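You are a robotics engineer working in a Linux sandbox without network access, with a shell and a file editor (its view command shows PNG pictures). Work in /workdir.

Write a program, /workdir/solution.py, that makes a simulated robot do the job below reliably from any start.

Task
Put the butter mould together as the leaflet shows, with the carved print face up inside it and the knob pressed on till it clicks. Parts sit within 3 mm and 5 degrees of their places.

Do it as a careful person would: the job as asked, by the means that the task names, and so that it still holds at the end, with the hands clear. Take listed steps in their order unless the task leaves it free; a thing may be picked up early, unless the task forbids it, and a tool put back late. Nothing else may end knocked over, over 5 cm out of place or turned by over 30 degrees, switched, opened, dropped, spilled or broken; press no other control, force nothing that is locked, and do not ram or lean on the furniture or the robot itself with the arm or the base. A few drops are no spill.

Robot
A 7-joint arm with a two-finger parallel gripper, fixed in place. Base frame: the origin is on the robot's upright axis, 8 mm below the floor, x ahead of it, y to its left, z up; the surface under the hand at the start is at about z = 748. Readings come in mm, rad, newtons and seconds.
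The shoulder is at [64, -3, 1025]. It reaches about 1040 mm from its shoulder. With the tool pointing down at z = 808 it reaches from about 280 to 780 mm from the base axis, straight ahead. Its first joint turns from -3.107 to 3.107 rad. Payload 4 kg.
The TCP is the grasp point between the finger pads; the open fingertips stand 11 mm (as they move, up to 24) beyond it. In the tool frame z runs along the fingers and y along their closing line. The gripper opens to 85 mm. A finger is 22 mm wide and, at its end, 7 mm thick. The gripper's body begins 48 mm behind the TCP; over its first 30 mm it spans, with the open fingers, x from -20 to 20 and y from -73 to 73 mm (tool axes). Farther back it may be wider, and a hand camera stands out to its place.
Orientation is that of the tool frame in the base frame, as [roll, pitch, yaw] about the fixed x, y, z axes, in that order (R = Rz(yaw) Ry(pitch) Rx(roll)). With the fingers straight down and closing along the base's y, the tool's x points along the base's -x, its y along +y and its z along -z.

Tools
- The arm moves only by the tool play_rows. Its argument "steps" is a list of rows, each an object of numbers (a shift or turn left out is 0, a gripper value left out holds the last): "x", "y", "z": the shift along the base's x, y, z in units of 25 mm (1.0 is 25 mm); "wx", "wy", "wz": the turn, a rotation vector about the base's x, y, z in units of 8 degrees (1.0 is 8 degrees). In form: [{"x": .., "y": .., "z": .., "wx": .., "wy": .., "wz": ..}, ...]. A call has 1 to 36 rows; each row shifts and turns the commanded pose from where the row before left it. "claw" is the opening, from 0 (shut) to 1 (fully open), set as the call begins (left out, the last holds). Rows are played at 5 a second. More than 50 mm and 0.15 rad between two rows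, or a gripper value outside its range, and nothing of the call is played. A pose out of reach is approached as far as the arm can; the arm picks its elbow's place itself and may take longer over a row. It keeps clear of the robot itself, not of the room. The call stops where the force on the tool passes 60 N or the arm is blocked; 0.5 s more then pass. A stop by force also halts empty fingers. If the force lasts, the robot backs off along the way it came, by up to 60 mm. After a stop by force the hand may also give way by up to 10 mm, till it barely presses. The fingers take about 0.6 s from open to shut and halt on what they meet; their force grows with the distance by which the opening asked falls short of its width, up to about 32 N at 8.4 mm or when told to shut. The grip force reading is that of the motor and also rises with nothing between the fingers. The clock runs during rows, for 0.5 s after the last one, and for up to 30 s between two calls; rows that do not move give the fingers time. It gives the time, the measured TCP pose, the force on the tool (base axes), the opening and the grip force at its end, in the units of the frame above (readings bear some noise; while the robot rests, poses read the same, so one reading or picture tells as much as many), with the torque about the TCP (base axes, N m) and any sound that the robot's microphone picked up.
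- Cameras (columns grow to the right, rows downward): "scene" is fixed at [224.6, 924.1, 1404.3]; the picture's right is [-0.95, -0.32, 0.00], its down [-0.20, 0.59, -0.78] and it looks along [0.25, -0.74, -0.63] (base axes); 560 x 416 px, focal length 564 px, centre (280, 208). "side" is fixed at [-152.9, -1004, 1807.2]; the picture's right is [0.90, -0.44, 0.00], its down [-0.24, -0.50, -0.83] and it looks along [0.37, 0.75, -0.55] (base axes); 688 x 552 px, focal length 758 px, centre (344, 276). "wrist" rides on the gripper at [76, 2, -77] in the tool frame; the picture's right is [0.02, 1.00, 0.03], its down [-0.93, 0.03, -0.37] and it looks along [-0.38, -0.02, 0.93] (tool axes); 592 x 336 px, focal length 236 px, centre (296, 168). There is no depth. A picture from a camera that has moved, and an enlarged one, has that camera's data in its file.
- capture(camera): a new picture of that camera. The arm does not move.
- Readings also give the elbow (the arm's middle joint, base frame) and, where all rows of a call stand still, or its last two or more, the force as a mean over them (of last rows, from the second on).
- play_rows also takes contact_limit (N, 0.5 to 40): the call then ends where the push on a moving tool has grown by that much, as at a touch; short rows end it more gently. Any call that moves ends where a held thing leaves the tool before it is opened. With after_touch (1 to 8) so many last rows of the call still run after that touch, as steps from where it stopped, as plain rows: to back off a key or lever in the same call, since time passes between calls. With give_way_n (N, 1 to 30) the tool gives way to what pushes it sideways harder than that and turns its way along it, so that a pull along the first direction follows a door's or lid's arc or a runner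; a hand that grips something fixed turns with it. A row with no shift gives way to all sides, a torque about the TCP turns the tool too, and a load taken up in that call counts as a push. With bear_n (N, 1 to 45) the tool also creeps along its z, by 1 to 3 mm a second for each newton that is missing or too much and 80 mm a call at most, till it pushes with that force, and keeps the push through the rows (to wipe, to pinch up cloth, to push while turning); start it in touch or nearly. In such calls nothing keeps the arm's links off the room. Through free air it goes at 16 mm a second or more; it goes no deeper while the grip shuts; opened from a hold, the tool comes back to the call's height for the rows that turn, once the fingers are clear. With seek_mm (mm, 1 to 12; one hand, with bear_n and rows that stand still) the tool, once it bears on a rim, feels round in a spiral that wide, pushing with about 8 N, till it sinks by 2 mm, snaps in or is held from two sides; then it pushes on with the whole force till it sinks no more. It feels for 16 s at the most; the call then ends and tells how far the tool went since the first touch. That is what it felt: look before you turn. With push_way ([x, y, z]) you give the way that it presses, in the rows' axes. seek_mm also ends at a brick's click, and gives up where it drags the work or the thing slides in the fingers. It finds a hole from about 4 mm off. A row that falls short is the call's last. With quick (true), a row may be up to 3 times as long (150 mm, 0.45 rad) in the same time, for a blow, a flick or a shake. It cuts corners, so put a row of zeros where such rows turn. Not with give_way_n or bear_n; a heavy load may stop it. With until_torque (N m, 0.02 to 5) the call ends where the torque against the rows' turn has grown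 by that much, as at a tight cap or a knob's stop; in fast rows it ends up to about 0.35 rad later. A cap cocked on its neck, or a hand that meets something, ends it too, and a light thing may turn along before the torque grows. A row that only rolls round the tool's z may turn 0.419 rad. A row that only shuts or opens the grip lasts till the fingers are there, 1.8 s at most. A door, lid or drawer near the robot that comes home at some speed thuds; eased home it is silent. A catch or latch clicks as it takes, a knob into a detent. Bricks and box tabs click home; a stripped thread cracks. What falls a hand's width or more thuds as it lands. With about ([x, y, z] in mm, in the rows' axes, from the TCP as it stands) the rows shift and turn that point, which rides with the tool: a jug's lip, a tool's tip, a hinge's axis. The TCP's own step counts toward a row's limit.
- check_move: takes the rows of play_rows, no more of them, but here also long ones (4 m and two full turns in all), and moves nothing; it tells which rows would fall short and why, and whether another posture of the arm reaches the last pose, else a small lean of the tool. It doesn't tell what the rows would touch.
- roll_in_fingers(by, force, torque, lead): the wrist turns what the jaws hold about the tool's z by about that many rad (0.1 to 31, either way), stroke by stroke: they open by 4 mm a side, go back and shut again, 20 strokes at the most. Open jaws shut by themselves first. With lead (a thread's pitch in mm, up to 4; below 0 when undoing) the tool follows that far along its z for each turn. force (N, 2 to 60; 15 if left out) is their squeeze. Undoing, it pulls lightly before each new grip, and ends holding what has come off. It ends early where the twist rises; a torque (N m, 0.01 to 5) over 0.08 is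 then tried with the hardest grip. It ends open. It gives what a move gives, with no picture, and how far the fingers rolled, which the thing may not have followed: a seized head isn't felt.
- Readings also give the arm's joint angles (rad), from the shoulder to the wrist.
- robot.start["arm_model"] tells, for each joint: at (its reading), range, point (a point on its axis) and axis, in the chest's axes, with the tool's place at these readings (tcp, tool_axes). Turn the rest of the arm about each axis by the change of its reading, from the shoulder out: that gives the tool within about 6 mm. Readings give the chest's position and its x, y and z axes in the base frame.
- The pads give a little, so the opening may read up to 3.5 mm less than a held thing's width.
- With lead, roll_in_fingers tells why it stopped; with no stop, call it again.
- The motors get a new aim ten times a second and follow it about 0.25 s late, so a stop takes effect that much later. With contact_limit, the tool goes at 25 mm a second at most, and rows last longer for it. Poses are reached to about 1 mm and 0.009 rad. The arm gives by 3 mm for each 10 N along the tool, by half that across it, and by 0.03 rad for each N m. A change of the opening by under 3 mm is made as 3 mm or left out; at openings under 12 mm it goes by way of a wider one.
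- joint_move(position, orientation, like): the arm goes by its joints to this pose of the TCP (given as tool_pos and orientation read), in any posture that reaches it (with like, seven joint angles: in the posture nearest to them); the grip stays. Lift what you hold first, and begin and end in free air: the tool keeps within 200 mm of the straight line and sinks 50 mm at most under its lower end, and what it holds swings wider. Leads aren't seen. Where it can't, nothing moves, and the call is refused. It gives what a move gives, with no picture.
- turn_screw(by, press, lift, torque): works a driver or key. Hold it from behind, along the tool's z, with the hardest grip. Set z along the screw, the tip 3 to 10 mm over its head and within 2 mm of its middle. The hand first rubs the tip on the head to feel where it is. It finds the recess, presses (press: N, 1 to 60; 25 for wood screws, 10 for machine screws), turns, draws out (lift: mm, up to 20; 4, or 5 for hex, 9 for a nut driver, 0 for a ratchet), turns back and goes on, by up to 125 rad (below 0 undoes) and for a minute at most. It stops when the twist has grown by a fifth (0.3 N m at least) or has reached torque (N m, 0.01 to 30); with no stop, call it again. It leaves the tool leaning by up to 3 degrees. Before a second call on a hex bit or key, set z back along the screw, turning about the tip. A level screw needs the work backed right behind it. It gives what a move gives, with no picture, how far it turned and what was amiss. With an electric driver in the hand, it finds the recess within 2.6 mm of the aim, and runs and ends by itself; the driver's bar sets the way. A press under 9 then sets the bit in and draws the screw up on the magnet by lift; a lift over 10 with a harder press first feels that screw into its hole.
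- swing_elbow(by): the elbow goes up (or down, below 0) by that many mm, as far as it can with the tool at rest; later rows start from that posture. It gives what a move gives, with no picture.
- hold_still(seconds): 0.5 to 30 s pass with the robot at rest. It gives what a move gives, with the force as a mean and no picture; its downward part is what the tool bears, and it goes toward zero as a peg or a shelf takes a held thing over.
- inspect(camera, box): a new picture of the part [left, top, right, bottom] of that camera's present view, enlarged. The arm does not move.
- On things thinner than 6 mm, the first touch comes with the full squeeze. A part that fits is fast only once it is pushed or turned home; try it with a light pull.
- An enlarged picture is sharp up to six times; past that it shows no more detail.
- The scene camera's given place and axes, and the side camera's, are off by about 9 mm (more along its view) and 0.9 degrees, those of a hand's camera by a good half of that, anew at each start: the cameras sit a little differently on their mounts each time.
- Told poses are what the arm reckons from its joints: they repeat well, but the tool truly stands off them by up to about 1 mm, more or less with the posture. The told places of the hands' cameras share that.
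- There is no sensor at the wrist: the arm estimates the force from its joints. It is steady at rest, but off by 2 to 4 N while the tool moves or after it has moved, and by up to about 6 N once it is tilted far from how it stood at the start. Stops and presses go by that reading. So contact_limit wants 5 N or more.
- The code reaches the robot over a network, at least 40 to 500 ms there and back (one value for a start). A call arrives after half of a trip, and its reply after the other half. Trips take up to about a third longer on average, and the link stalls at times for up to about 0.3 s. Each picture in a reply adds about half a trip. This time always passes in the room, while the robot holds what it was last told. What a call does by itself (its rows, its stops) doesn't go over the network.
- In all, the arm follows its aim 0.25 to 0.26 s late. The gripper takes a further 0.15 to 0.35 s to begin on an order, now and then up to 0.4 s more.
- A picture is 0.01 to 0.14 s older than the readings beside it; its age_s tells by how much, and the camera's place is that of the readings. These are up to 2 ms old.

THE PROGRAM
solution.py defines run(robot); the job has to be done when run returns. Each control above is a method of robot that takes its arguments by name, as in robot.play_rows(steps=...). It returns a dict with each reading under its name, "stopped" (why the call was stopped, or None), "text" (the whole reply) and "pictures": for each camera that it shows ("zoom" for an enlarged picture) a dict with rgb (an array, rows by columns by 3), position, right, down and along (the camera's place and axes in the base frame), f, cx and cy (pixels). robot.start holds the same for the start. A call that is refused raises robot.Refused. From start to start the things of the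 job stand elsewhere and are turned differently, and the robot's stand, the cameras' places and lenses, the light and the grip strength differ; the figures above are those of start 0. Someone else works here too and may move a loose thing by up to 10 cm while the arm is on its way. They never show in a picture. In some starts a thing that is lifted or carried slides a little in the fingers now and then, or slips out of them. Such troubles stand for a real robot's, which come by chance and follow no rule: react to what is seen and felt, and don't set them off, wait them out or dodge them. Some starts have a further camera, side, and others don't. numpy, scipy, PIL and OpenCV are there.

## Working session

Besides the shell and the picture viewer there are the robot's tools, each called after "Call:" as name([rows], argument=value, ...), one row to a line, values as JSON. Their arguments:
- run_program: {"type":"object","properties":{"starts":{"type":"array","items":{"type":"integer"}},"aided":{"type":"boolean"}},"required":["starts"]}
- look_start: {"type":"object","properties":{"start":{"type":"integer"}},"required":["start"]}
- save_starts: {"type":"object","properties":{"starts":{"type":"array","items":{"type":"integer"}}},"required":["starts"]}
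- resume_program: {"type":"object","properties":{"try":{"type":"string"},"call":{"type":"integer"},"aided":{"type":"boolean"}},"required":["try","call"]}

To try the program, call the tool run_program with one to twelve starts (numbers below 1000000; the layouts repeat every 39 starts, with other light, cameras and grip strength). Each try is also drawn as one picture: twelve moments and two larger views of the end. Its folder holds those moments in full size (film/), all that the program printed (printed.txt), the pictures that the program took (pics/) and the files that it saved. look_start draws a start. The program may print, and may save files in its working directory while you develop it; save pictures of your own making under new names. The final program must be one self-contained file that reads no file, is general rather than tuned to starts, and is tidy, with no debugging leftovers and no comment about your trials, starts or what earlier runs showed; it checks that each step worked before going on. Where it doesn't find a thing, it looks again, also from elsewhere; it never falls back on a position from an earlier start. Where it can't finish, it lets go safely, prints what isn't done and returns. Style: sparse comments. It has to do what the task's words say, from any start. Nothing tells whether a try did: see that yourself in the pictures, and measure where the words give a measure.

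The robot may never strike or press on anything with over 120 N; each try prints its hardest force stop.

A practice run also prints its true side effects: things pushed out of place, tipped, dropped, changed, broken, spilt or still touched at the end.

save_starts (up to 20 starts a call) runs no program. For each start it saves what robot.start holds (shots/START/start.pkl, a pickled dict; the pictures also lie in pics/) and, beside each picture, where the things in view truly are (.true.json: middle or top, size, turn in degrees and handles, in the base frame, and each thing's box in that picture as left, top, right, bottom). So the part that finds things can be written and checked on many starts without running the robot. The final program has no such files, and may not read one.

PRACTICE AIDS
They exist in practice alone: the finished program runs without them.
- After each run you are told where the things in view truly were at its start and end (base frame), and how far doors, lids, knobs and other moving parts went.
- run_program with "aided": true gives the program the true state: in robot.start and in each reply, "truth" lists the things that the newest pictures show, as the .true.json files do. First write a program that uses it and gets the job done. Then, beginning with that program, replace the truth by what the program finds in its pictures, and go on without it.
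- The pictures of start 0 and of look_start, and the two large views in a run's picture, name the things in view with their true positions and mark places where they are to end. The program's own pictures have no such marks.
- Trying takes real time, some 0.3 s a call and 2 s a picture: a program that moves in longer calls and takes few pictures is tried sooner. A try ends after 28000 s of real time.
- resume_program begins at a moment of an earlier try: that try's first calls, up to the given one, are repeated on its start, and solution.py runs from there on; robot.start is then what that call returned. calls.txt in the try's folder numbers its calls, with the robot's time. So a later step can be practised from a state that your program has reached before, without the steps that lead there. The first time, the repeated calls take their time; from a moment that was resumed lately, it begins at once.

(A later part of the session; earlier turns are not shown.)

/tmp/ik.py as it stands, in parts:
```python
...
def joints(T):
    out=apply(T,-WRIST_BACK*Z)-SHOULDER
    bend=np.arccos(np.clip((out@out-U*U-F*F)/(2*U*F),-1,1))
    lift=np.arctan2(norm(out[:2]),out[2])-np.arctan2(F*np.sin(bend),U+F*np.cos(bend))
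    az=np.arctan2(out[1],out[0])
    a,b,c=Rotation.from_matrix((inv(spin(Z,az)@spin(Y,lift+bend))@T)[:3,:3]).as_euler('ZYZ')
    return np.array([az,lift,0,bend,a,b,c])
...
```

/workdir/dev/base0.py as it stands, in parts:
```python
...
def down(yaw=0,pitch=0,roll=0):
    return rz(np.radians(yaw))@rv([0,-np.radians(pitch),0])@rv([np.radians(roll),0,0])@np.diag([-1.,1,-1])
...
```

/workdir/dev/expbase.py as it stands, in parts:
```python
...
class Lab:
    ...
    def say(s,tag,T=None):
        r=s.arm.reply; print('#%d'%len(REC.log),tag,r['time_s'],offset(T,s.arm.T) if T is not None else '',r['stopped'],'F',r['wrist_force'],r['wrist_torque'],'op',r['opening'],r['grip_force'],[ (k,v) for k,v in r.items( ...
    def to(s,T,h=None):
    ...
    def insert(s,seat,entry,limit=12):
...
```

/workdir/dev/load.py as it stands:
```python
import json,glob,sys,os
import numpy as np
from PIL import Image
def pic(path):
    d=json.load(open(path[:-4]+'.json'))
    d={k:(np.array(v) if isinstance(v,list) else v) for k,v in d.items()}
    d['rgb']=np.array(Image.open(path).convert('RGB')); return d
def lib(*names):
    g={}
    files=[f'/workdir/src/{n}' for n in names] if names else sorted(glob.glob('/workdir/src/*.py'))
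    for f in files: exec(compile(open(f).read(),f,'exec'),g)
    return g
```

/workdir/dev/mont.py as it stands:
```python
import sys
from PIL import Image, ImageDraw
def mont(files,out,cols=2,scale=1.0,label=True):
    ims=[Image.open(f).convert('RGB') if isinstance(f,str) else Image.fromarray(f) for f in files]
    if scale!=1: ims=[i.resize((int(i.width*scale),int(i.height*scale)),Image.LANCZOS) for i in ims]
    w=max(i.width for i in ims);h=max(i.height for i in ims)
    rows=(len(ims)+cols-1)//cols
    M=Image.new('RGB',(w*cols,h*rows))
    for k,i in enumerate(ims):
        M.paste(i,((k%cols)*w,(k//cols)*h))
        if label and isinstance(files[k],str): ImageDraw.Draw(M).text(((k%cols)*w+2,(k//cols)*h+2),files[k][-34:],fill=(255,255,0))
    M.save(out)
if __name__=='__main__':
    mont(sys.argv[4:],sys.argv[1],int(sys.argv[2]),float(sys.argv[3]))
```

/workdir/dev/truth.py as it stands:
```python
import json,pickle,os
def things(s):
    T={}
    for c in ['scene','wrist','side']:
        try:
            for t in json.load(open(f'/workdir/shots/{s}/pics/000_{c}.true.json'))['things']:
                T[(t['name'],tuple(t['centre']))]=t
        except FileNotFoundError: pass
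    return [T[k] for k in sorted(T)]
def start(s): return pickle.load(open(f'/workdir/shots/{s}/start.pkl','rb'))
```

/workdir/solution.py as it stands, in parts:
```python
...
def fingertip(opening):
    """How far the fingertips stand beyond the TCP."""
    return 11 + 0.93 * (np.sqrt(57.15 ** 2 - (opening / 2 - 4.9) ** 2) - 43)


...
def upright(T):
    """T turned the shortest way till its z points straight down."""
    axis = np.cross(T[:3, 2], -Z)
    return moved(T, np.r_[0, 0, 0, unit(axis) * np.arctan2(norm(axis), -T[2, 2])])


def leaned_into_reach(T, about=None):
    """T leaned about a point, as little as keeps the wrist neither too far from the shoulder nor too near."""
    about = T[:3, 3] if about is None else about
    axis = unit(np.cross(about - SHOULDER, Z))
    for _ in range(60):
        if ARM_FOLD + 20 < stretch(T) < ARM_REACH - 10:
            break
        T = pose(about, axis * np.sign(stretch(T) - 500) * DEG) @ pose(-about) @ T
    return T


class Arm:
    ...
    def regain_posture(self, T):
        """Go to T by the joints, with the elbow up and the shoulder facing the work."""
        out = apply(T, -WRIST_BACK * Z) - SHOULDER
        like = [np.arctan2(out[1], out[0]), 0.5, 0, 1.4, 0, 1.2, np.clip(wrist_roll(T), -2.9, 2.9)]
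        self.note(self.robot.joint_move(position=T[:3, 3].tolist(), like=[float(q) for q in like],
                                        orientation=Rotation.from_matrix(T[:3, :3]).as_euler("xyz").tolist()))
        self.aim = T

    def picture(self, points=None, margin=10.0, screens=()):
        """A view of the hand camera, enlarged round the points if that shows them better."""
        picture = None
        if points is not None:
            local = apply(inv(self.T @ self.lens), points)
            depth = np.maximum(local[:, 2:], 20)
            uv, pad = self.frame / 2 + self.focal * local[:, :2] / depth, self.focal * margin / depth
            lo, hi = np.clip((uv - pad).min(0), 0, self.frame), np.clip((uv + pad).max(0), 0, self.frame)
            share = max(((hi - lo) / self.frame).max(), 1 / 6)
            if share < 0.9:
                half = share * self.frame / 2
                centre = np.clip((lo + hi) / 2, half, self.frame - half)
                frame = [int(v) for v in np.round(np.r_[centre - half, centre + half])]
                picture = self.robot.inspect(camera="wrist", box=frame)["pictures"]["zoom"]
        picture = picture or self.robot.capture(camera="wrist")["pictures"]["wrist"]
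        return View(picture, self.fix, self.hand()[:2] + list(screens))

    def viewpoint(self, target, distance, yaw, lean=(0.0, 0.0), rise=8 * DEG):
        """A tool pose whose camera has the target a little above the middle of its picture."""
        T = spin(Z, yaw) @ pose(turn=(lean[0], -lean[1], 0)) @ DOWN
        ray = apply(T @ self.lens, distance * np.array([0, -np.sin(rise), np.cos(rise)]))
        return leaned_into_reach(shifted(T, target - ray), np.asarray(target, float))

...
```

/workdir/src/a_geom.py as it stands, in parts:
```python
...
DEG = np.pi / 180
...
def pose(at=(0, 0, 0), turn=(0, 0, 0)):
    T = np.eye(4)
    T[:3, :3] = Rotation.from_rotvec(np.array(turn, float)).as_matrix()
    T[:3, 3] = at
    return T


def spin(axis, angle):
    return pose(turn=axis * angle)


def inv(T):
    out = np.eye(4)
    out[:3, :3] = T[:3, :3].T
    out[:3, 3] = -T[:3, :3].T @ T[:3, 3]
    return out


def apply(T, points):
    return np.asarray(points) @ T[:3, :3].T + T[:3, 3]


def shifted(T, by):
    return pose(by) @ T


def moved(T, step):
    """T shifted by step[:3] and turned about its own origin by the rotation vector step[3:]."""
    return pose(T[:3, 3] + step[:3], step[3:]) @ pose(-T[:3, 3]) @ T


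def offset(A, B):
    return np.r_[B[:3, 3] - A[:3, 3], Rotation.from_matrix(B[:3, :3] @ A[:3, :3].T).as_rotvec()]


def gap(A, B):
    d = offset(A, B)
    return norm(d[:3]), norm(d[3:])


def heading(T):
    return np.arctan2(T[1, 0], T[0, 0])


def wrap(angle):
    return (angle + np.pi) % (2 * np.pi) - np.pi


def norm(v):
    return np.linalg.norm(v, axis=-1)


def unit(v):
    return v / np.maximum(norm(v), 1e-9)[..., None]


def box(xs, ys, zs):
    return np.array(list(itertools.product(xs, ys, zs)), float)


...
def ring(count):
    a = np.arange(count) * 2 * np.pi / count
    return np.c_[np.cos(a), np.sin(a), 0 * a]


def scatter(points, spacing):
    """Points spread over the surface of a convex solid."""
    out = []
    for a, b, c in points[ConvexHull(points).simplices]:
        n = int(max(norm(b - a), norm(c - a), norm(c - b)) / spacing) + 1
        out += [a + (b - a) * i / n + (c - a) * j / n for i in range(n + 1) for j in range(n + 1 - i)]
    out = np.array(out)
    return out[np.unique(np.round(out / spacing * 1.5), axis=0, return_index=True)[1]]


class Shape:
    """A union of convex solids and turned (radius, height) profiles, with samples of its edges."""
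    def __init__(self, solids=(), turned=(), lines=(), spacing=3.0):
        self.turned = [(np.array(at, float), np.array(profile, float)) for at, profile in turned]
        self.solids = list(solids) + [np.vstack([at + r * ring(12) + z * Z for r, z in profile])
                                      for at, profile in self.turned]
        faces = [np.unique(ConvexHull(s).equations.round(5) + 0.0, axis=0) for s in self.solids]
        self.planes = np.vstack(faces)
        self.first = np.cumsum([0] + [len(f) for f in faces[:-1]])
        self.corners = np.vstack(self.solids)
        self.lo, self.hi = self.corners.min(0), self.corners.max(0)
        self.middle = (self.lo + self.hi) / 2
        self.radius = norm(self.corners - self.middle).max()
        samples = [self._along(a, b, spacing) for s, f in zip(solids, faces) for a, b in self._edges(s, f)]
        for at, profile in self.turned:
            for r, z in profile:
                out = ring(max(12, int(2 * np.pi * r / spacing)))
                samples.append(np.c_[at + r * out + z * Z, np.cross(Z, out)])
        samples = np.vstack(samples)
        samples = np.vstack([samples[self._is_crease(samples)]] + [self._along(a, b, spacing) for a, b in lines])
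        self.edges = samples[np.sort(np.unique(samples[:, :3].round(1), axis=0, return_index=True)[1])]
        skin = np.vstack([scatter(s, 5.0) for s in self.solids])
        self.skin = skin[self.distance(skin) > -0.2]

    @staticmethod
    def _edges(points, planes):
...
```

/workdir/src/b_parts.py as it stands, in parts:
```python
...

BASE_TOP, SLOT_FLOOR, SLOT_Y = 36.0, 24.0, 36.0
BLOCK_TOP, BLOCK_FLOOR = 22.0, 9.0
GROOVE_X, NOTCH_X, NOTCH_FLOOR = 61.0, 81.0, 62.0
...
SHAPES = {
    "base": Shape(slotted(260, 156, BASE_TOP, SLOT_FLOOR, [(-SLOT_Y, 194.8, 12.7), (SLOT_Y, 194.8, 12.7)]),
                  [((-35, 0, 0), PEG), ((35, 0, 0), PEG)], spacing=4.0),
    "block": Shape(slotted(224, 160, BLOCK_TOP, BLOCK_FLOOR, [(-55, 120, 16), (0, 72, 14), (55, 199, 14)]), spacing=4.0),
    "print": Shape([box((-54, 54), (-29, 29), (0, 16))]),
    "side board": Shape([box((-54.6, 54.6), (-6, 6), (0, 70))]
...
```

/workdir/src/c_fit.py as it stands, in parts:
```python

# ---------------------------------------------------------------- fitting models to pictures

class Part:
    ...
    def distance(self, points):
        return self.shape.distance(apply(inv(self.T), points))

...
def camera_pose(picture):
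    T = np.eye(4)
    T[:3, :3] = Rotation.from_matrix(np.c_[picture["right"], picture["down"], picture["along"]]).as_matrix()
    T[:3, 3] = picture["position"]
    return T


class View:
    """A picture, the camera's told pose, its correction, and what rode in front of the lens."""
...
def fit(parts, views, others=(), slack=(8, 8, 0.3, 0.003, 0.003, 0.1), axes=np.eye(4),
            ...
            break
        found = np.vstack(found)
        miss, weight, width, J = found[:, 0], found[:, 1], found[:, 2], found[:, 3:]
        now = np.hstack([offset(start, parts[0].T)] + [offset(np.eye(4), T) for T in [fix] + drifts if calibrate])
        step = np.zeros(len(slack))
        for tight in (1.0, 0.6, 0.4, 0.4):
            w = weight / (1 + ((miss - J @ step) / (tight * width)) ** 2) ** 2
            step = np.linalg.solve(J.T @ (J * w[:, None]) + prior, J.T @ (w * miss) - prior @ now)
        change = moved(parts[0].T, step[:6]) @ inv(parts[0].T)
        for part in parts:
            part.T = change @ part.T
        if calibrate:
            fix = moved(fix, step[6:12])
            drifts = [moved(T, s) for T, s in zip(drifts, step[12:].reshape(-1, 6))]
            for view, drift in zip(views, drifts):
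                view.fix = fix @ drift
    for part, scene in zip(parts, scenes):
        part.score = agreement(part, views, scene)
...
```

```bash
cd /workdir && python3 - <<'E'
import re
p='src/a_geom.py'; s=open(p).read()
s=s.replace('''def shifted(T, by):''','''def spread(Ts, points):
    """The points under each of a stack of poses."""
    return points @ Ts[:, :3, :3].swapaxes(1, 2) + Ts[:, None, :3, 3]


def shifted(T, by):''')
s=s.replace('''    return pose(T[:3, 3] + step[:3], step[3:]) @ pose(-T[:3, 3]) @ T
''','''    turn = Rotation.from_rotvec(np.array(step[3:], float)) * Rotation.from_matrix(T[:3, :3])
    return pose(T[:3, 3] + step[:3], turn.as_rotvec())
''')
s=s.replace('''        skin = np.vstack([scatter(s, 5.0) for s in self.solids])
        self.skin = skin[self.distance(skin) > -0.2]

''','''
    def skin(self, spacing):
        points = np.vstack([scatter(s, spacing) for s in self.solids])
        return points[self.distance(points) > -0.2]

''')
s=s.replace('''    out = np.array(out)
    return out[np.unique(np.round(out / spacing * 1.5), axis=0, return_index=True)[1]]''','''    out = np.vstack([points, out])
    return out[np.unique(np.round(out / spacing * 1.2), axis=0, return_index=True)[1]]''')
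open(p,'w').write(s)

p='src/b_parts.py'; s=open(p).read()
s=s.replace("36.0, 24.0, 36.0","36.0, 26.0, 36.0")
s=s.rstrip()[:-1]+'''    "leaflet": Shape([box((-210, 210), (19.3 * k, 193), (26.5 * k, 26.5 * (k + 1))) for k in range(10)], spacing=8.0),
}
'''
s+='''
HALF_TURN, QUARTER_TURN = spin(Z, np.pi), spin(Z, np.pi / 2)
SAME = {kind: [np.eye(4), HALF_TURN] for kind in SHAPES}
SAME["side board"] = SAME["leaflet"] = [np.eye(4)]
SAME["end board"] += [pose(60 * Z, np.pi * X), pose(60 * Z, np.pi * Y)]
SAME["knob"] = [spin(Z, a) for a in np.arange(0, 360, 30) * DEG]

# Which of a part's own directions can point up when it rests on the table.
UPS = {kind: [Z, Y, -Y, X, -X, -Z] for kind in ("print", "side board", "end board", "yoke", "knob")}
UPS["plunger"] = [Z] + [unit(np.array(v)) for s in (1, -1) for v in ((0, 63.5 * s, -15), (75, 0, 0) * X * s - 50.1 * Z)]

# Closing line, width, and points that the tool's axis may run through.
JAWS = {
    "print": [(Y, 58, [(0, 0, 8), (30, 0, 8), (-30, 0, 8)]), (Z, 16, [(0, 0, 8), (30, 0, 8), (-30, 0, 8)])],
    "side board": [(Y, 12, [(0, 0, 45), (0, 0, 25)]), (Z, 70, [(0, 0, 35), (30, 0, 35), (-30, 0, 35)])],
    "end board": [(Y, 12, [(0, 0, 30)]), (X, 67, [(0, 0, 30), (0, 0, 15), (0, 0, 45)]), (Z, 60, [(0, 0, 30)])],
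    "yoke": [(Y, 14, [(0, 0, 35.5)]), (Z, 22, [(0, 0, 36)])],
    "plunger": [(axis, 28, [(0, 0, 52)]) for axis in ring(12)[:6]],
    "knob": [(axis, 42, [(0, 0, 19)]) for axis in ring(12)[:6]],
}

# The leaflet's order: kind, places on the base, depth of the way in, and the parts that guide it.
STEPS = [
    ("print", [pose(BASE_TOP * Z)], 8.0, ["base"]),
    ("side board", [T @ pose((0, -SLOT_Y, SLOT_FLOOR)) for T in (np.eye(4), HALF_TURN)], 10.0, ["base"]),
    ("end board", [pose((x, 0, BASE_TOP)) @ QUARTER_TURN for x in (-GROOVE_X, GROOVE_X)], 60.0, ["side board"]),
    ("yoke", [pose((x, 0, SLOT_FLOOR + NOTCH_FLOOR - 25)) @ QUARTER_TURN for x in (-NOTCH_X, NOTCH_X)], 33.0, ["side board"]),
    ("plunger", [pose((BASE_TOP + 16) * Z)], 44.0, ["side board", "end board"]),
    ("knob", [pose((BASE_TOP + 16 + 75.5) * Z)], 11.5, ["plunger"]),
]
'''
open(p,'w').write(s)

p='src/c_fit.py'; s=open(p).read()
s=s.replace('''        change = moved(parts[0].T, step[:6]) @ inv(parts[0].T)
''','''        change = pose(parts[0].T[:3, 3] + step[:3], step[3:6]) @ pose(-parts[0].T[:3, 3])
''')
open(p,'w').write(s)
E
cat > src/e_arm.py <<'E'


# ---------------------------------------------------------------- the arm

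SHOULDER, UPPER_ARM, FOREARM, WRIST_BACK = np.array([60.0, 0.0, 1025.0]), 420.8, 314.4, 309.5
ARM_REACH, ARM_FOLD = 726.0, 265.0
FULL_OPENING = 85.0
DOWN = spin(X, np.pi)


class Mishap(Exception):
    """A step didn't go as planned."""


def fingertip(opening):
    """How far the fingertips stand beyond the TCP."""
    return 11 + 0.93 * (np.sqrt(57.15 ** 2 - (opening / 2 - 4.9) ** 2) - 43)


@functools.lru_cache(None)
def fingers(opening):
    y, tip = opening / 2, fingertip(opening)
    finger = [np.vstack([box((-11, 11), (y, y + 7), (tip,)), box((-11, 11), (y, y + 14), (tip - 24, tip - 38))]),
              np.vstack([box((-14, 14), (y + 4, y + 19), (tip - 36,)), box((-20, 20), (y + 2, y + 32), (tip - 52,)),
                         box((-20, 20), (8, max(y + 28, 64)), (-68, -85))])]
    return Shape(finger + [f * (1, -1, 1) for f in finger], spacing=50.0)


WRIST = Shape([box((-26, 26), (-40, 40), (-90, -63)), box((-56, 0), (-16, 16), (-135, -78)),
               np.vstack([43 * ring(12) - z * Z for z in (90, 330)])], spacing=50.0)
CAMERA = Shape([box((55, 104), (-22, 22), (-110, -69)), box((30, 80), (-48, 48), (-175, -125))], spacing=50.0)


def wrist_place(T):
    return T[..., :3, 3] - WRIST_BACK * T[..., :3, 2] - SHOULDER


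def stretch(T):
    return norm(wrist_place(T))


def wrist_angles(T):
    """The last three joints' angles at this tool pose (or stack of poses) with the elbow up."""
    out = wrist_place(T)
    bend = np.arccos(np.clip((norm(out) ** 2 - UPPER_ARM ** 2 - FOREARM ** 2) / (2 * UPPER_ARM * FOREARM), -1, 1))
    pitch = bend + np.arctan2(norm(out[..., :2]), out[..., 2]) \
        - np.arctan2(FOREARM * np.sin(bend), UPPER_ARM + FOREARM * np.cos(bend))
    ahead = unit(out * (1, 1, 0))
    along, side = np.sin(pitch)[..., None] * ahead + np.cos(pitch)[..., None] * Z, np.cross(Z, ahead)
    x, y, z = ((along * T[..., :3, k]).sum(-1) for k in range(3))
    twist = np.arctan2(-(side * T[..., :3, 2]).sum(-1), (np.cross(side, along) * T[..., :3, 2]).sum(-1))
    return twist, np.arccos(np.clip(z, -1, 1)), np.arctan2(y, x)


def wrist_roll(T):
    """How far the hand is rolled from having its camera face away from the robot."""
    out = wrist_place(T)
    level = np.arctan2(T[..., 1, 0] + T[..., 0, 1], T[..., 0, 0] - T[..., 1, 1])
    return wrap(level - np.arctan2(out[..., 1], out[..., 0]))


def upright(T):
    """T turned the shortest way till its z points straight down."""
    return moved(T, np.r_[0, 0, 0, swing(T[:3, 2], -Z)])


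def leaned_into_reach(T, about=None, spare=0.0):
    """T leaned about a point, as little as keeps the wrist neither too far from the shoulder nor too near."""
    about = T[:3, 3] if about is None else about
    axis = unit(np.cross(about - SHOULDER, Z))
    for _ in range(120):
        if ARM_FOLD + spare <= stretch(T) <= ARM_REACH - spare:
            break
        T = pose(about, axis * np.sign(stretch(T) - 500) * 0.5 * DEG) @ pose(-about) @ T
    return T


def line(start, goal, pace=35.0):
    d = offset(start, goal)
    n = int(max(norm(d[:3]) / pace, norm(d[3:]) / 0.12)) + 1
    return [moved(start, d * (i + 1) / n) for i in range(n)]


class Arm:
    """The robot, with the pose that it was last told to take (aim) and the one that it reads (T)."""

    def __init__(self, robot):
        self.robot = robot
        self.note(robot.start)
        picture = robot.start["pictures"]["wrist"]
        self.mount, self.fix = inv(self.T) @ camera_pose(picture), np.eye(4)
        self.focal, self.frame = picture["f"], np.array(np.shape(picture["rgb"])[1::-1])
        self.aim = self.T

    def note(self, reply):
        self.T = pose(reply["tool_pos"], Rotation.from_euler("xyz", reply["orientation"]).as_rotvec())
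        self.opening, self.joints = reply["opening"], reply["joint angles"]
        self.force, self.text = np.array(reply["wrist_force"]), reply["text"]
        self.stopped = reply["stopped"]

    @property
    def lens(self):
        return self.mount @ self.fix

    def hand(self):
        return [Part("fingers", self.T, fingers(2 * round(min(self.opening, 86) / 2))), Part("wrist", self.T, WRIST)]

    def follow(self, path, rest=1, opening=None, **options):
        """Move through the poses; tells whether the arm got to their end."""
        path = [self.aim] + path
        rows = [dict(zip(("x", "y", "z", "wx", "wy", "wz"), map(float, offset(a, b) / np.repeat((25, 8 * DEG), 3))))
                for a, b in zip(path, path[1:])] + [{}] * rest
        if opening is not None:
            options["claw"] = float(np.clip(opening / FULL_OPENING, 0, 1))
        for i in range(0, len(rows), 36):
            self.note(self.robot.play_rows(steps=rows[i:i + 36], **options))
            short = "out of reach" in self.text
            if self.stopped or short:
                break
        self.aim = path[-1]
        if self.stopped and len(path) > 1:
            self.aim = min((T for a, b in zip(path, path[1:]) for T in [a] + line(a, b, 1.0)), key=self.miss)
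            self.aim = shifted(self.aim, (self.T[2, 3] - self.aim[2, 3]) * Z)
        if short or self.miss(self.aim) > 8:
            self.aim = self.T
        return not self.stopped and self.miss(path[-1]) < 8

    def miss(self, T):
        return np.dot(gap(T, self.T), (1, 100))

    def go(self, goal, pace=35.0, **options):
        return self.follow(line(self.aim, goal, pace), **options)

    def claw(self, opening, rest=3):
        self.follow([], rest, opening)

    def route(self, goal, floor, load):
        """Up, across with the load (points in the tool frame) above the floor, and down to the goal."""
        a, b = self.aim, goal
        turn = wrap(heading(upright(b)) - heading(upright(a)))
        roll = self.joints[6] + self.joints[4] * np.cos(self.joints[5])
        turn += 2 * np.pi * round((wrist_roll(b) - roll - turn) / (2 * np.pi))
        lean_a, lean_b = offset(upright(a), a)[3:], offset(upright(b), b)[3:]
        shift = b[:3, 3] - a[:3, 3]
        n = int(max(norm(shift) / 35, (abs(turn) + norm(lean_b - lean_a)) / 0.12)) + 1
        across = [moved(moved(upright(a), np.r_[shift * s, 0, 0, turn * s]), np.r_[0, 0, 0, lean_a + (lean_b - lean_a) * s])
                  for s in np.arange(n + 1) / n]
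        across = [shifted(T, max(0.0, floor - apply(T, load)[:, 2].min()) * Z) for T in across]
        path = [leaned_into_reach(T) for T in line(a, across[0]) + across[1:] + line(across[-1], b)[:-1]] + [b]
        return [T for p, q in zip([a] + path, path) if max(gap(p, q)) > 1e-6 for T in line(p, q, 42.0)]

    def regain_posture(self, T):
        """Go to T by the joints, with the elbow up and the shoulder facing the work."""
        out = wrist_place(T)
        like = [np.arctan2(out[1], out[0]), 0.5, 0, 1.4, 0, 1.2, np.clip(wrist_roll(T), -2.9, 2.9)]
        self.note(self.robot.joint_move(position=T[:3, 3].tolist(), like=[float(q) for q in like],
                                        orientation=Rotation.from_matrix(T[:3, :3]).as_euler("xyz").tolist()))
        self.aim = T if self.miss(T) < 8 else self.T

    def raise_elbow(self):
        if abs(self.joints[2]) > 0.5:
            self.note(self.robot.swing_elbow(by=150))

    def picture(self, points=None, margin=10.0, screens=()):
        """A view of the hand camera, enlarged round the points if that shows them better."""
        picture = None
        if points is not None:
            local = apply(inv(self.T @ self.lens), points)
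            depth = np.maximum(local[:, 2:], 20)
            uv, pad = self.frame / 2 + self.focal * local[:, :2] / depth, self.focal * margin / depth
            lo, hi = np.clip((uv - pad).min(0), 0, self.frame), np.clip((uv + pad).max(0), 0, self.frame)
            share = max(((hi - lo) / self.frame).max(), 1 / 6)
            if share < 0.9:
                half = share * self.frame / 2
                centre = np.clip((lo + hi) / 2, half, self.frame - half)
                frame = [int(v) for v in np.round(np.r_[centre - half, centre + half])]
                picture = self.robot.inspect(camera="wrist", box=frame)["pictures"]["zoom"]
        picture = picture or self.robot.capture(camera="wrist")["pictures"]["wrist"]
        return View(picture, self.fix, self.hand() + list(screens))

    def viewpoint(self, target, distance, yaw, lean=0.0, rise=8 * DEG):
        """A tool pose whose camera has the target a little above the middle of its picture."""
        T = spin(Z, yaw) @ spin(Y, -lean) @ DOWN
        ray = apply(T @ self.lens, distance * np.array([0, -np.sin(rise), np.cos(rise)]))
        return leaned_into_reach(shifted(T, target - ray), np.asarray(target, float), 20.0)
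E
cat > src/f_plan.py <<'E'


# ---------------------------------------------------------------- choosing grasps

PLAY, STAND_OFF = 14.0, 70.0
HOP = 4.0


@functools.lru_cache(None)
def hand_points(width):
    """Points on the fingers, both gripping and parted, and points on the rest of the hand."""
    tips = np.vstack([fingers(o).skin(9.0) for o in (width, min(FULL_OPENING, width + PLAY))])
    near = tips[:, 2] > fingertip(width) - 42
    return tips[near], np.vstack([tips[~near][::3], WRIST.skin(24.0), CAMERA.skin(20.0)])


@functools.lru_cache(None)
def grasps(kind):
    """The tool poses (in the part's frame) that hold a part, their widths, and how poor each hold is."""
    shape, found = SHAPES[kind], []
    inner = box(*(np.arange(lo + 1.5, hi, 3.0) for lo, hi in zip(shape.lo, shape.hi)))
    weight = inner[shape.distance(inner) < 0].mean(0)
    for axis, width, points in JAWS[kind]:
        square = np.eye(4)
        square[:3, 1:3] = np.c_[axis, X if axis[2] else -Z]
        square[:3, 0] = np.cross(*square[:3, 1:3].T)
        turns = [square @ spin(Y, a * DEG) for a in np.arange(0, 360, 7.5)]
        reaches = [pose((depth - fingertip(width)) * Z) for depth in np.arange(-9.5, 28, 3.0)]
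        tools = np.array([pose(p) @ R @ D for p in points for R in turns for D in reaches])
        pad = box(np.arange(-10, 11, 4.0), (0,), fingertip(width) - np.arange(1.5, 36, 3.0))
        touch = np.all([shape.distance(spread(tools, pad + s * (width / 2 - 1.5) * Y).reshape(-1, 3)) < 0
                        for s in (-1, 1)], axis=0).reshape(len(tools), -1)
        area = 12.0 * touch.sum(1)
        centre = (spread(tools, pad) * touch[..., None]).sum(1) / np.maximum(touch.sum(1), 1)[:, None]
        cost = 120 / np.maximum(area, 1) + (norm(centre - weight) / 45) ** 2
        body = hand_points(width)[1]
        body = body[norm(body) < 2 * shape.radius + 40]
        for T, c in zip(tools[area >= 90], cost[area >= 90]):
            found += [(G, width, c) for G in (T, T @ HALF_TURN) if shape.distance(apply(G, body)).min() > 4]
    return tuple(np.array(column) for column in zip(*found))


class Relief:
    """The height of whatever stands on the table, on a millimetre grid."""
    CORNER, SIZE = np.array([-200, -900]), np.array([1400, 2000])

    def __init__(self, table, parts):
        self.table, self.height = table, np.full(self.SIZE[::-1], table, np.float32)
        for solid in sorted((apply(p.T, s) for p in parts for s in p.shape.solids), key=lambda s: s[:, 2].max()):
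            cv2.fillConvexPoly(self.height, cv2.convexHull(self.cells(solid)), float(solid[:, 2].max()))
        self.grown = {r: cv2.dilate(self.height, cv2.getStructuringElement(cv2.MORPH_ELLIPSE, (2 * r + 1,) * 2))
                      for r in (2, 9)}

    def cells(self, points):
        return np.clip(np.round(points[..., :2] - self.CORNER), 0, self.SIZE - 1).astype(np.int32)

    def headroom(self, points, margin):
        cells = self.cells(points)
        return (points[..., 2] - self.grown[margin][cells[..., 1], cells[..., 0]]).min(-1)

    def free_spots(self, top, radius, near):
        """A few roomy places on the table's top (its outline), in easy reach."""
        free = np.zeros(self.height.shape, np.uint8)
        cv2.fillConvexPoly(free, cv2.convexHull(self.cells(top)), 1)
        room = cv2.distanceTransform(free * (self.height < self.table + 1), cv2.DIST_L2, 5)
        spots = box(np.arange(300, 700, 20.0), np.arange(-600, 620, 20.0), (self.table,))
        room, out = room[tuple(self.cells(spots).T[::-1])], norm((spots - SHOULDER)[:, :2])
        merit = np.minimum(room, radius + 60) - 0.3 * np.abs(out - 500) - 0.05 * norm(spots - near)
        chosen = []
        for i in np.argsort(-merit):
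            if room[i] > radius + 8 and 360 < out[i] < 680 and all(norm(spots[i] - s) > 150 for s in chosen):
                chosen.append(spots[i])
        return chosen[:3]


def effort(tools, widths, relief, spare=1.5):
    """How awkward each tool pose is; infinite where the arm can't take it or the hand would hit something."""
    lean = np.arccos(np.clip(-tools[:, 2, 2], -1, 1))
    twist, bend, roll = wrist_angles(tools)
    far = np.maximum(stretch(tools), stretch(tools @ pose(-STAND_OFF * Z)))
    turned = np.maximum(np.abs(wrist_roll(tools)), np.abs(roll) * (bend > 0.4))
    fine = (lean < 70 * DEG) & (far < ARM_REACH - spare) & (stretch(tools) > ARM_FOLD + spare) & (bend < 1.95) \
        & (turned < 2.85 - 0.05 * spare) & ((np.abs(twist) < 2.0) | (bend < 0.3))
    for width in np.unique(widths[fine]):
        these = fine & (widths == width)
        tips, body = hand_points(width)
        fine[these] = (relief.headroom(spread(tools[these], tips), 2) > spare) \
            & (relief.headroom(spread(tools[these], body), 9) > 4 * spare)
    cost = (lean / 0.6) ** 2 + 0.04 * turned ** 2 + (np.maximum(far - 690, 0) / 60) ** 2 + 3 * np.maximum(0.35 - bend, 0)
    return np.where(fine, cost, np.inf)


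def resting(kind, up, yaw, at):
    """The pose of a part that rests with its middle over a point, with one of its own directions up."""
    T = spin(Z, yaw) @ pose(turn=swing(up, Z))
    return shifted(T, at - np.r_[apply(T, SHAPES[kind].middle)[:2], apply(T, SHAPES[kind].corners)[:, 2].min()])


class Plan:
    """Ways to bring a part to one of its seats, setting it down at the spots for new grips as needed."""

    def __init__(self, kind, seats, relief, spots=()):
        self.relief, (self.grips, self.widths, self.poor) = relief, grasps(kind)
        ups = UPS[kind][:1] if kind == "plunger" else UPS[kind]
        stops = [resting(kind, up, a * DEG, at) for at in spots for up in ups for a in range(0, 360, 30)]
        self.goals, self.seats = np.array(list(seats) + stops), len(seats)
        efforts = np.array([self.efforts(T) for T in self.goals], np.float32)
        self.rest = np.where(np.arange(len(self.goals)) < self.seats, 0, np.inf)
        for _ in range(4):
            self.onward = (efforts + self.rest[:, None]).min(0) + self.poor
            self.rest[self.seats:] = HOP + (efforts[self.seats:] + self.onward).min(1)

    def efforts(self, T):
        return effort(T @ self.grips, self.widths, self.relief)

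    def grasp(self, T, refused=()):
        """The best grasp of the part at T, its width, and what the whole way costs with it."""
        cost = self.efforts(T) + self.onward
        for tool in refused:
            cost[np.abs((T @ self.grips - tool)[:, :3, :3]).max((1, 2)) < 0.25] = np.inf
        best = cost.argmin()
        return self.grips[best], self.widths[best], cost[best]

    def goal(self, grip, width):
        """The index of the goal to take the part to as it is held, or None."""
        cost = effort(self.goals @ grip, np.full(len(self.goals), width), self.relief, -0.5) + self.rest
        return int(cost.argmin()) if np.isfinite(cost.min()) else None
E
python3 - <<'E'
p='/workdir/src/a_geom.py'; s=open(p).read()
s=s.replace('''def heading(T):''','''def swing(a, b):
    """The shortest rotation vector that takes direction a to b."""
    axis = np.cross(a, b)
    return (unit(axis) if norm(axis) > 1e-9 else X) * np.arctan2(norm(axis), np.dot(a, b))


def heading(T):''')
open(p,'w').write(s)
E
cat > dev/plan_test.py <<'E'
import sys,time; sys.path.insert(0,'/workdir/dev')
from load import *; from truth import *; g=lib('a_geom.py','b_parts.py','c_fit.py','e_arm.py','f_plan.py'); globals().update(g)
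np.set_printoptions(precision=2,suppress=True,linewidth=200)
NAMES={'mould base':'base','carved print':'print','dark yoke':'yoke','butter plunger':'plunger','plunger knob':'knob','draining block':'block','side board':'side board','end board':'end board'}
for k in JAWS:
    t=time.time(); G=grasps(k); print(k,len(G[0]),round(time.time()-t,1),[len(a) for a in hand_points(JAWS[k][0][1])])
for s in map(int,sys.argv[1:]) if sys.argv[1:] else range(39):
    parts=[]
    for t in things(s):
        if t['name'] not in NAMES: continue
        k=NAMES[t['name']]
        T=pose(t['centre'][:2]+t['foot_top_z'][:1],Z*t['yaw']*DEG)
        if t['tilt']>45: T=resting(k,Y,t['yaw']*DEG,T[:3,3])
        parts.append(Part(k,T))
    base=[p for p in parts if p.kind=='base'][0]; table=base.T[2,3]; out=[]
    top=box((290,900),(-450,700),(table,)); t0=time.time()
    for kind,places,depth,guides in STEPS:
        places=list(places)
        for p in [p for p in parts if p.kind==kind]:
            relief=Relief(table,[q for q in parts if q is not p]); seats=[base.T@r@S for r in places for S in SAME[kind]]
            plan=Plan(kind,seats,relief); G,w,c=plan.grasp(p.T); tag=''
            if c>HOP:
                plan=Plan(kind,seats,relief,relief.free_spots(top,p.shape.radius,p.middle)); G,w,c=plan.grasp(p.T); tag='*'
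            i=plan.goal(G,w); T=p.T@G
            out.append('%s%s %.1f L%d'%(kind[:2],tag+('H' if i is None or i>=plan.seats else ''),c,np.degrees(np.arccos(-T[2,2]))))
            j=i//len(SAME[kind]) if i is not None and i<plan.seats else 0
            p.T=base.T@places.pop(j)
    print(s,' | '.join(out),'%.0fs'%(time.time()-t0))
E
python3 dev/plan_test.py
```

```text
print 3276 0.3 [202, 666]
side board 1882 1.0 [206, 681]
end board 3730 0.2 [206, 681]
yoke 1030 0.2 [212, 678]
plunger 3620 0.6 [206, 670]
knob 5244 0.3 [198, 665]/workdir/dev/plan_test.py:25: RuntimeWarning: invalid value encountered in arccos
  out.append('%s%s %.1f L%d'%(kind[:2],tag+('H' if i is None or i>=plan.seats else ''),c,np.degrees(np.arccos(-T[2,2]))))
Traceback (most recent call last):
  File "/workdir/dev/plan_test.py", line 25, in <module>
    out.append('%s%s %.1f L%d'%(kind[:2],tag+('H' if i is None or i>=plan.seats else ''),c,np.degrees(np.arccos(-T[2,2]))))
               ~~~~~~~~~~~~~~~^~~~~~~~~~~~~~~~~~~~~~~~~~~~~~~~~~~~~~~~~~~~~~~~~~~~~~~~~~~~~~~~~~~~~~~~~~~~~~~~~~~~~~~~~~~~
ValueError: cannot convert float NaN to integer
```

```bash
cd /workdir && sed -i 's/np.arccos(-T\[2,2\])/np.arccos(min(1,-T[2,2]))/' dev/plan_test.py && python3 dev/plan_test.py
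```

```text
print 3276 0.3 [202, 666]
side board 1882 1.0 [206, 681]
end board 3730 0.2 [206, 681]
yoke 1030 0.2 [212, 678]
plunger 3620 0.6 [206, 670]
knob 5244 0.3 [198, 665]
0 pr* inf L0 | si 0.4 L0 | si 0.9 L15 | en 0.3 L0 | en 0.4 L0 | yo 0.5 L0 | yo 0.5 L0 | pl 0.8 L7 | kn 0.8 L7 4s
1 pr 1.7 L15 | si 0.5 L7 | si 0.5 L0 | en 0.2 L0 | en 0.3 L0 | yo 0.5 L0 | yo 0.5 L0 | pl 1.0 L7 | kn 0.8 L7 1s
2 pr 0.7 L7 | si 0.4 L0 | si 0.5 L0 | en 0.2 L0 | en 0.3 L0 | yo 0.5 L0 | yo 0.6 L0 | pl 0.8 L7 | kn 0.8 L7 1s
3 pr 0.5 L0 | si 0.4 L0 | si 0.5 L0 | en 0.3 L0 | en 0.3 L0 | yo 0.5 L0 | yo 0.5 L0 | pl 0.9 L7 | kn 0.8 L7 1s
4 pr 0.5 L0 | si 0.4 L0 | si 0.5 L0 | en 0.2 L0 | en 0.3 L0 | yo 0.5 L0 | yo 1.0 L7 | pl 0.8 L7 | kn 0.8 L7 1s
5 pr 1.1 L15 | si 0.4 L0 | si 0.5 L0 | en 0.3 L0 | en 0.3 L0 | yo 0.5 L0 | yo 0.6 L0 | pl 0.9 L7 | kn 0.8 L7 1s
6 pr 0.6 L0 | si 0.4 L0 | si 0.5 L0 | en 0.2 L0 | en 0.3 L0 | yo 0.6 L0 | yo 0.5 L0 | pl 0.8 L7 | kn 0.8 L7 1s
7 pr 0.5 L0 | si 0.4 L0 | si 0.5 L0 | en 0.2 L0 | en 0.3 L0 | yo 0.5 L0 | yo 0.6 L0 | pl 0.8 L7 | kn 0.8 L7 1s
8 pr 1.6 L15 | si 0.4 L0 | si 0.7 L7 | en 0.3 L0 | en 0.4 L7 | yo 0.6 L0 | yo 0.5 L0 | pl 0.8 L7 | kn 0.8 L7 1s
9 pr 0.4 L0 | si 0.3 L0 | si 0.4 L0 | en 0.3 L0 | en 0.4 L0 | yo 0.6 L0 | yo 0.6 L0 | pl 0.8 L7 | kn 0.8 L7 1s
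10 pr* inf L0 | si 0.4 L7 | si 0.4 L0 | en 0.3 L0 | en 0.3 L0 | yo 0.6 L0 | yo 0.6 L0 | pl 0.8 L7 | kn 0.8 L7 4s
11 pr 0.6 L0 | si 0.4 L0 | si 0.5 L0 | en 0.2 L0 | en 0.3 L0 | yo 0.5 L0 | yo 0.5 L0 | pl 0.9 L7 | kn 0.8 L7 1s
12 pr* inf L0 | si 0.5 L7 | si 0.4 L0 | en 0.3 L0 | en 0.4 L0 | yo 0.5 L0 | yo 0.7 L0 | pl 1.1 L7 | kn 0.8 L7 4s
13 pr 0.5 L0 | si 0.3 L0 | si 0.4 L0 | en 0.3 L0 | en 0.3 L0 | yo 0.5 L0 | yo* inf L0 | pl 0.9 L7 | kn 0.8 L7 2s
14 pr 0.6 L0 | si 0.4 L0 | si 1.9 L22 | en 0.2 L0 | en 0.7 L15 | yo 0.5 L0 | yo 0.5 L0 | pl 0.9 L7 | kn 0.8 L7 1s
15 pr 0.6 L0 | si 0.5 L0 | si 0.4 L0 | en 0.3 L0 | en 0.2 L0 | yo 0.5 L0 | yo 0.5 L0 | pl 0.8 L7 | kn 0.8 L7 1s
16 pr 0.8 L7 | si 0.4 L0 | si 1.5 L22 | en 0.3 L0 | en 0.9 L15 | yo 0.6 L0 | yo 0.5 L0 | pl 1.0 L7 | kn 0.8 L7 1s
17 pr 0.6 L0 | si 0.4 L0 | si 0.5 L0 | en 0.2 L0 | en 0.3 L0 | yo*H 18.6 L0 | yo 0.5 L0 | pl 0.8 L7 | kn 0.8 L7 2s
18 pr 0.5 L0 | si* inf L0 | si 0.4 L0 | en 1.1 L15 | en 0.3 L0 | yo 0.5 L0 | yo 0.5 L0 | pl 1.0 L7 | kn 0.8 L7 3s
19 pr 0.6 L0 | si 0.4 L0 | si 0.5 L0 | en 0.3 L0 | en 0.3 L0 | yo 0.6 L0 | yo 0.5 L0 | pl 0.9 L7 | kn 0.8 L7 1s
20 pr 0.6 L0 | si 0.4 L0 | si 0.4 L0 | en 0.2 L0 | en 0.3 L0 | yo 0.6 L0 | yo 0.5 L0 | pl 1.1 L7 | kn 0.9 L7 1s
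21 pr 0.7 L7 | si 0.4 L0 | si*H 8.9 L45 | en 0.3 L0 | en*H 6.3 L30 | yo 0.6 L0 | yo 0.6 L0 | pl 1.0 L7 | kn 0.8 L7 5s
22 pr 0.8 L0 | si 0.4 L0 | si 0.5 L0 | en 0.3 L0 | en 0.2 L0 | yo 0.6 L0 | yo 0.5 L0 | pl 0.8 L7 | kn 0.8 L7 1s
23 pr 0.5 L0 | si 0.4 L0 | si 0.5 L0 | en 0.2 L0 | en 0.3 L0 | yo 0.5 L0 | yo 0.6 L0 | pl 0.8 L7 | kn 0.8 L7 1s
24 pr 0.6 L0 | si 0.4 L0 | si 1.0 L15 | en 0.3 L0 | en 0.3 L0 | yo 0.5 L0 | yo 0.6 L7 | pl 0.8 L7 | kn 1.0 L15 1s
25 pr 0.6 L0 | si 0.4 L0 | si 0.4 L0 | en 0.3 L0 | en 0.2 L0 | yo 0.5 L0 | yo 0.5 L0 | pl 0.8 L7 | kn 0.8 L7 1s
26 pr 0.6 L0 | si 0.4 L0 | si 0.5 L0 | en 0.3 L0 | en 0.3 L0 | yo 0.6 L0 | yo 0.6 L7 | pl 0.8 L7 | kn 0.8 L7 1s
27 pr 0.7 L0 | si 0.4 L0 | si 0.5 L0 | en 0.3 L0 | en 0.3 L0 | yo 0.6 L0 | yo 0.5 L0 | pl 1.0 L7 | kn 0.8 L7 1s
28 pr 0.5 L0 | si 0.4 L0 | si 0.5 L0 | en 0.2 L0 | en 0.3 L0 | yo 0.5 L0 | yo 0.6 L0 | pl 0.8 L7 | kn 0.9 L7 1s
29 pr 0.6 L0 | si 0.6 L0 | si 0.5 L0 | en 0.3 L0 | en 0.3 L0 | yo 0.5 L0 | yo 0.5 L0 | pl 0.9 L7 | kn 0.8 L7 1s
30 pr 0.6 L0 | si 0.4 L0 | si 0.6 L7 | en 0.3 L0 | en 0.3 L0 | yo 0.5 L0 | yo 0.5 L0 | pl 0.8 L7 | kn 0.8 L7 1s
31 pr 0.6 L0 | si 0.4 L0 | si 0.6 L7 | en 0.3 L0 | en 0.3 L0 | yo 0.5 L0 | yo 0.7 L7 | pl 0.9 L7 | kn 0.8 L0 1s
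32 pr 1.9 L22 | si 0.4 L0 | si 0.6 L7 | en 0.3 L0 | en 0.3 L0 | yo 0.5 L0 | yo 0.5 L0 | pl 0.8 L7 | kn 0.8 L7 1s
33 pr 0.5 L0 | si 0.4 L0 | si 0.5 L0 | en 0.3 L0 | en 0.2 L0 | yo 0.5 L0 | yo 0.5 L0 | pl 0.8 L7 | kn 0.8 L7 1s
34 pr 0.6 L7 | si 0.5 L7 | si 0.5 L0 | en 0.3 L0 | en 0.3 L0 | yo 0.5 L0 | yo 0.6 L0 | pl 0.8 L7 | kn 1.0 L15 1s
35 pr 0.8 L7 | si 0.4 L0 | si 0.5 L0 | en 0.3 L0 | en 0.3 L0 | yo 0.5 L0 | yo 0.5 L0 | pl 0.8 L7 | kn 0.8 L7 1s
36 pr 0.5 L0 | si 0.4 L0 | si 0.4 L0 | en 0.2 L0 | en 0.2 L0 | yo* inf L89 | yo 0.5 L0 | pl 0.8 L7 | kn 0.9 L7 2s
37 pr 0.5 L0 | si 0.4 L0 | si 0.4 L0 | en 0.3 L0 | en 0.3 L0 | yo 0.5 L0 | yo 0.7 L7 | pl 0.8 L7 | kn 0.8 L7 1s
38 pr 0.7 L7 | si 1.2 L15 | si 0.4 L0 | en 0.5 L7 | en 0.3 L0 | yo 0.5 L0 | yo 0.5 L0 | pl 0.8 L7 | kn 0.8 L7 1s
```

```bash
cd /workdir && python3 - <<'E'
import sys; sys.path.insert(0,'dev')
from truth import *; import numpy as np
for s in range(39):
    for t in things(s):
        x,y,z=t['centre']; d=np.hypot(x-60,y); az=np.degrees(np.arctan2(y,x-60)); rel=(t['yaw']-az+90)%180-90
        if t['name'] in('carved print','dark yoke','side board','end board') and ((d>690 and abs(rel)>55) or t['tilt']>5 or d<300): print(s,t['name'],t['centre'],'d %.0f'%d,'long axis off radial %.0f'%rel,t['tilt'],t['yaw'],t['size'])
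print(things(36))
E
python3 dev/mont.py /tmp/m.png 2 1.2 shots/36/pics/000_scene.png shots/21/pics/000_scene.png shots/13/pics/000_scene.png shots/10/pics/000_scene.png
```

```text
0 carved print [686.0, 369.0, 756.0] d 727 long axis off radial -84 0 127.0 [108.0, 58.0, 16.0]
1 carved print [770.0, 286.0, 740.0] d 765 long axis off radial 59 0 81.0 [108.0, 58.0, 16.0]
7 dark yoke [332.0, 72.0, 760.0] d 281 long axis off radial -76 0 119.0 [114.0, 14.0, 47.0]
10 carved print [601.0, 529.0, 750.0] d 757 long axis off radial 83 0 127.0 [108.0, 58.0, 16.0]
12 carved print [714.0, 416.0, 755.0] d 775 long axis off radial -72 0 -40.0 [108.0, 58.0, 16.0]
13 carved print [679.0, 312.0, 746.0] d 693 long axis off radial -68 0 -41.0 [108.0, 58.0, 16.0]
13 dark yoke [653.0, 443.0, 761.0] d 740 long axis off radial -88 0 129.0 [114.0, 14.0, 47.0]
15 dark yoke [336.0, -98.0, 762.0] d 293 long axis off radial -18 0 142.0 [114.0, 14.0, 47.0]
16 carved print [750.0, 239.0, 738.0] d 730 long axis off radial 57 0 76.0 [108.0, 58.0, 16.0]
17 dark yoke [308.0, -110.0, 754.0] d 271 long axis off radial -57 90 99.0 [114.0, 14.0, 47.0]
18 end board [498.0, 569.0, 778.0] d 718 long axis off radial 80 0 132.0 [67.0, 12.0, 60.0]
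18 side board [539.0, 606.0, 783.0] d 772 long axis off radial 80 0 132.0 [194.0, 12.0, 70.0]
21 carved print [763.0, 114.0, 747.0] d 712 long axis off radial 56 0 -115.0 [108.0, 58.0, 16.0]
24 side board [630.0, 464.0, 791.0] d 735 long axis off radial 63 0 102.0 [194.0, 12.0, 70.0]
25 dark yoke [319.0, -117.0, 770.0] d 284 long axis off radial -45 0 -69.0 [114.0, 14.0, 47.0]
26 dark yoke [335.0, 48.0, 766.0] d 279 long axis off radial 84 0 94.0 [114.0, 14.0, 47.0]
27 carved print [699.0, 301.0, 744.0] d 706 long axis off radial -65 0 140.0 [108.0, 58.0, 16.0]
28 dark yoke [345.0, -74.0, 755.0] d 294 long axis off radial -74 0 -89.0 [114.0, 14.0, 47.0]
29 side board [579.0, 457.0, 790.0] d 692 long axis off radial 72 0 113.0 [194.0, 12.0, 70.0]
31 carved print [746.0, 128.0, 741.0] d 698 long axis off radial -77 0 114.0 [108.0, 58.0, 16.0]
31 side board [642.0, 404.0, 777.0] d 708 long axis off radial 60 0 95.0 [194.0, 12.0, 70.0]
32 side board [569.0, 484.0, 786.0] d 702 long axis off radial 61 0 105.0 [194.0, 12.0, 70.0]
34 dark yoke [348.0, -29.0, 762.0] d 289 long axis off radial -70 0 -76.0 [114.0, 14.0, 47.0]
36 dark yoke [359.0, -291.0, 755.0] d 417 long axis off radial -34 90 102.0 [114.0, 14.0, 47.0]
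37 dark yoke [569.0, 472.0, 775.0] d 694 long axis off radial 70 0 -67.0 [114.0, 14.0, 47.0]
[{'name': 'butter plunger', 'centre': [662.0, -129.0, 791.0], 'size': [108.0, 58.0, 87.0], 'yaw': -120.0, 'tilt': 0, 'foot_top_z': [748.0, 835.0], 'box': [136, 261, 178, 323]}, {'name': 'carved print', 'centre': [698.0, 90.0, 756.0], 'size': [108.0, 58.0, 16.0], 'yaw': -108.0, 'tilt': 0, 'foot_top_z': [748.0, 764.0], 'box': [192, 346, 255, 420]}, {'name': 'dark yoke', 'centre': [359.0, -291.0, 755.0], 'size': [114.0, 14.0, 47.0], 'yaw': 102.0, 'tilt': 90, 'foot_top_z': [748.0, 762.0], 'box': [198, 147, 254, 178]}, {'name': 'dark yoke', 'centre': [458.0, 339.0, 780.0], 'size': [114.0, 14.0, 47.0], 'yaw': 65.0, 'tilt': 0, 'foot_top_z': [757.0, 804.0], 'box': [425, 331, 471, 405]}, {'name': 'draining block', 'centre': [470.0, -277.0, 759.0], 'size': [224.0, 160.0, 22.0], 'yaw': -77.0, 'tilt': 0, 'foot_top_z': [748.0, 770.0], 'box': [116, 148, 259, 243]}, {'name': 'draining block', 'centre': [508.0, 316.0, 759.0], 'size': [224.0, 160.0, 22.0], 'yaw': -115.0, 'tilt': 0, 'foot_top_z': [748.0, 770.0], 'box': [338, 311, 498, 476]}, {'name': 'end board', 'centre': [470.0, -277.0, 787.0], 'size': [67.0, 12.0, 60.0], 'yaw': 103.0, 'tilt': 0, 'foot_top_z': [757.0, 817.0], 'box': [167, 164, 203, 197]}, {'name': 'end board', 'centre': [508.0, 316.0, 787.0], 'size': [67.0, 12.0, 60.0], 'yaw': 65.0, 'tilt': 0, 'foot_top_z': [757.0, 817.0], 'box': [401, 349, 431, 405]}, {'name': 'mould base', 'centre': [516.0, 18.0, 770.0], 'size': [260.0, 156.0, 44.0], 'yaw': -75.0, 'tilt': 0, 'foot_top_z': [748.0, 792.0], 'box': [185, 223, 362, 353]}, {'name': 'plunger knob', 'centre': [382.0, 13.0, 764.0], 'size': [42.0, 42.0, 32.0], 'yaw': 112.0, 'tilt': 0, 'foot_top_z': [748.0, 780.0], 'box': [314, 227, 337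, 251]}, {'name': 'side board', 'centre': [524.0, -265.0, 792.0], 'size': [194.0, 12.0, 70.0], 'yaw': -77.0, 'tilt': 0, 'foot_top_z': [757.0, 827.0], 'box': [121, 165, 212, 227]}, {'name': 'side board', 'centre': [558.0, 292.0, 792.0], 'size': [194.0, 12.0, 70.0], 'yaw': 65.0, 'tilt': 0, 'foot_top_z': [757.0, 827.0], 'box': [353, 324, 418, 457]}]
```

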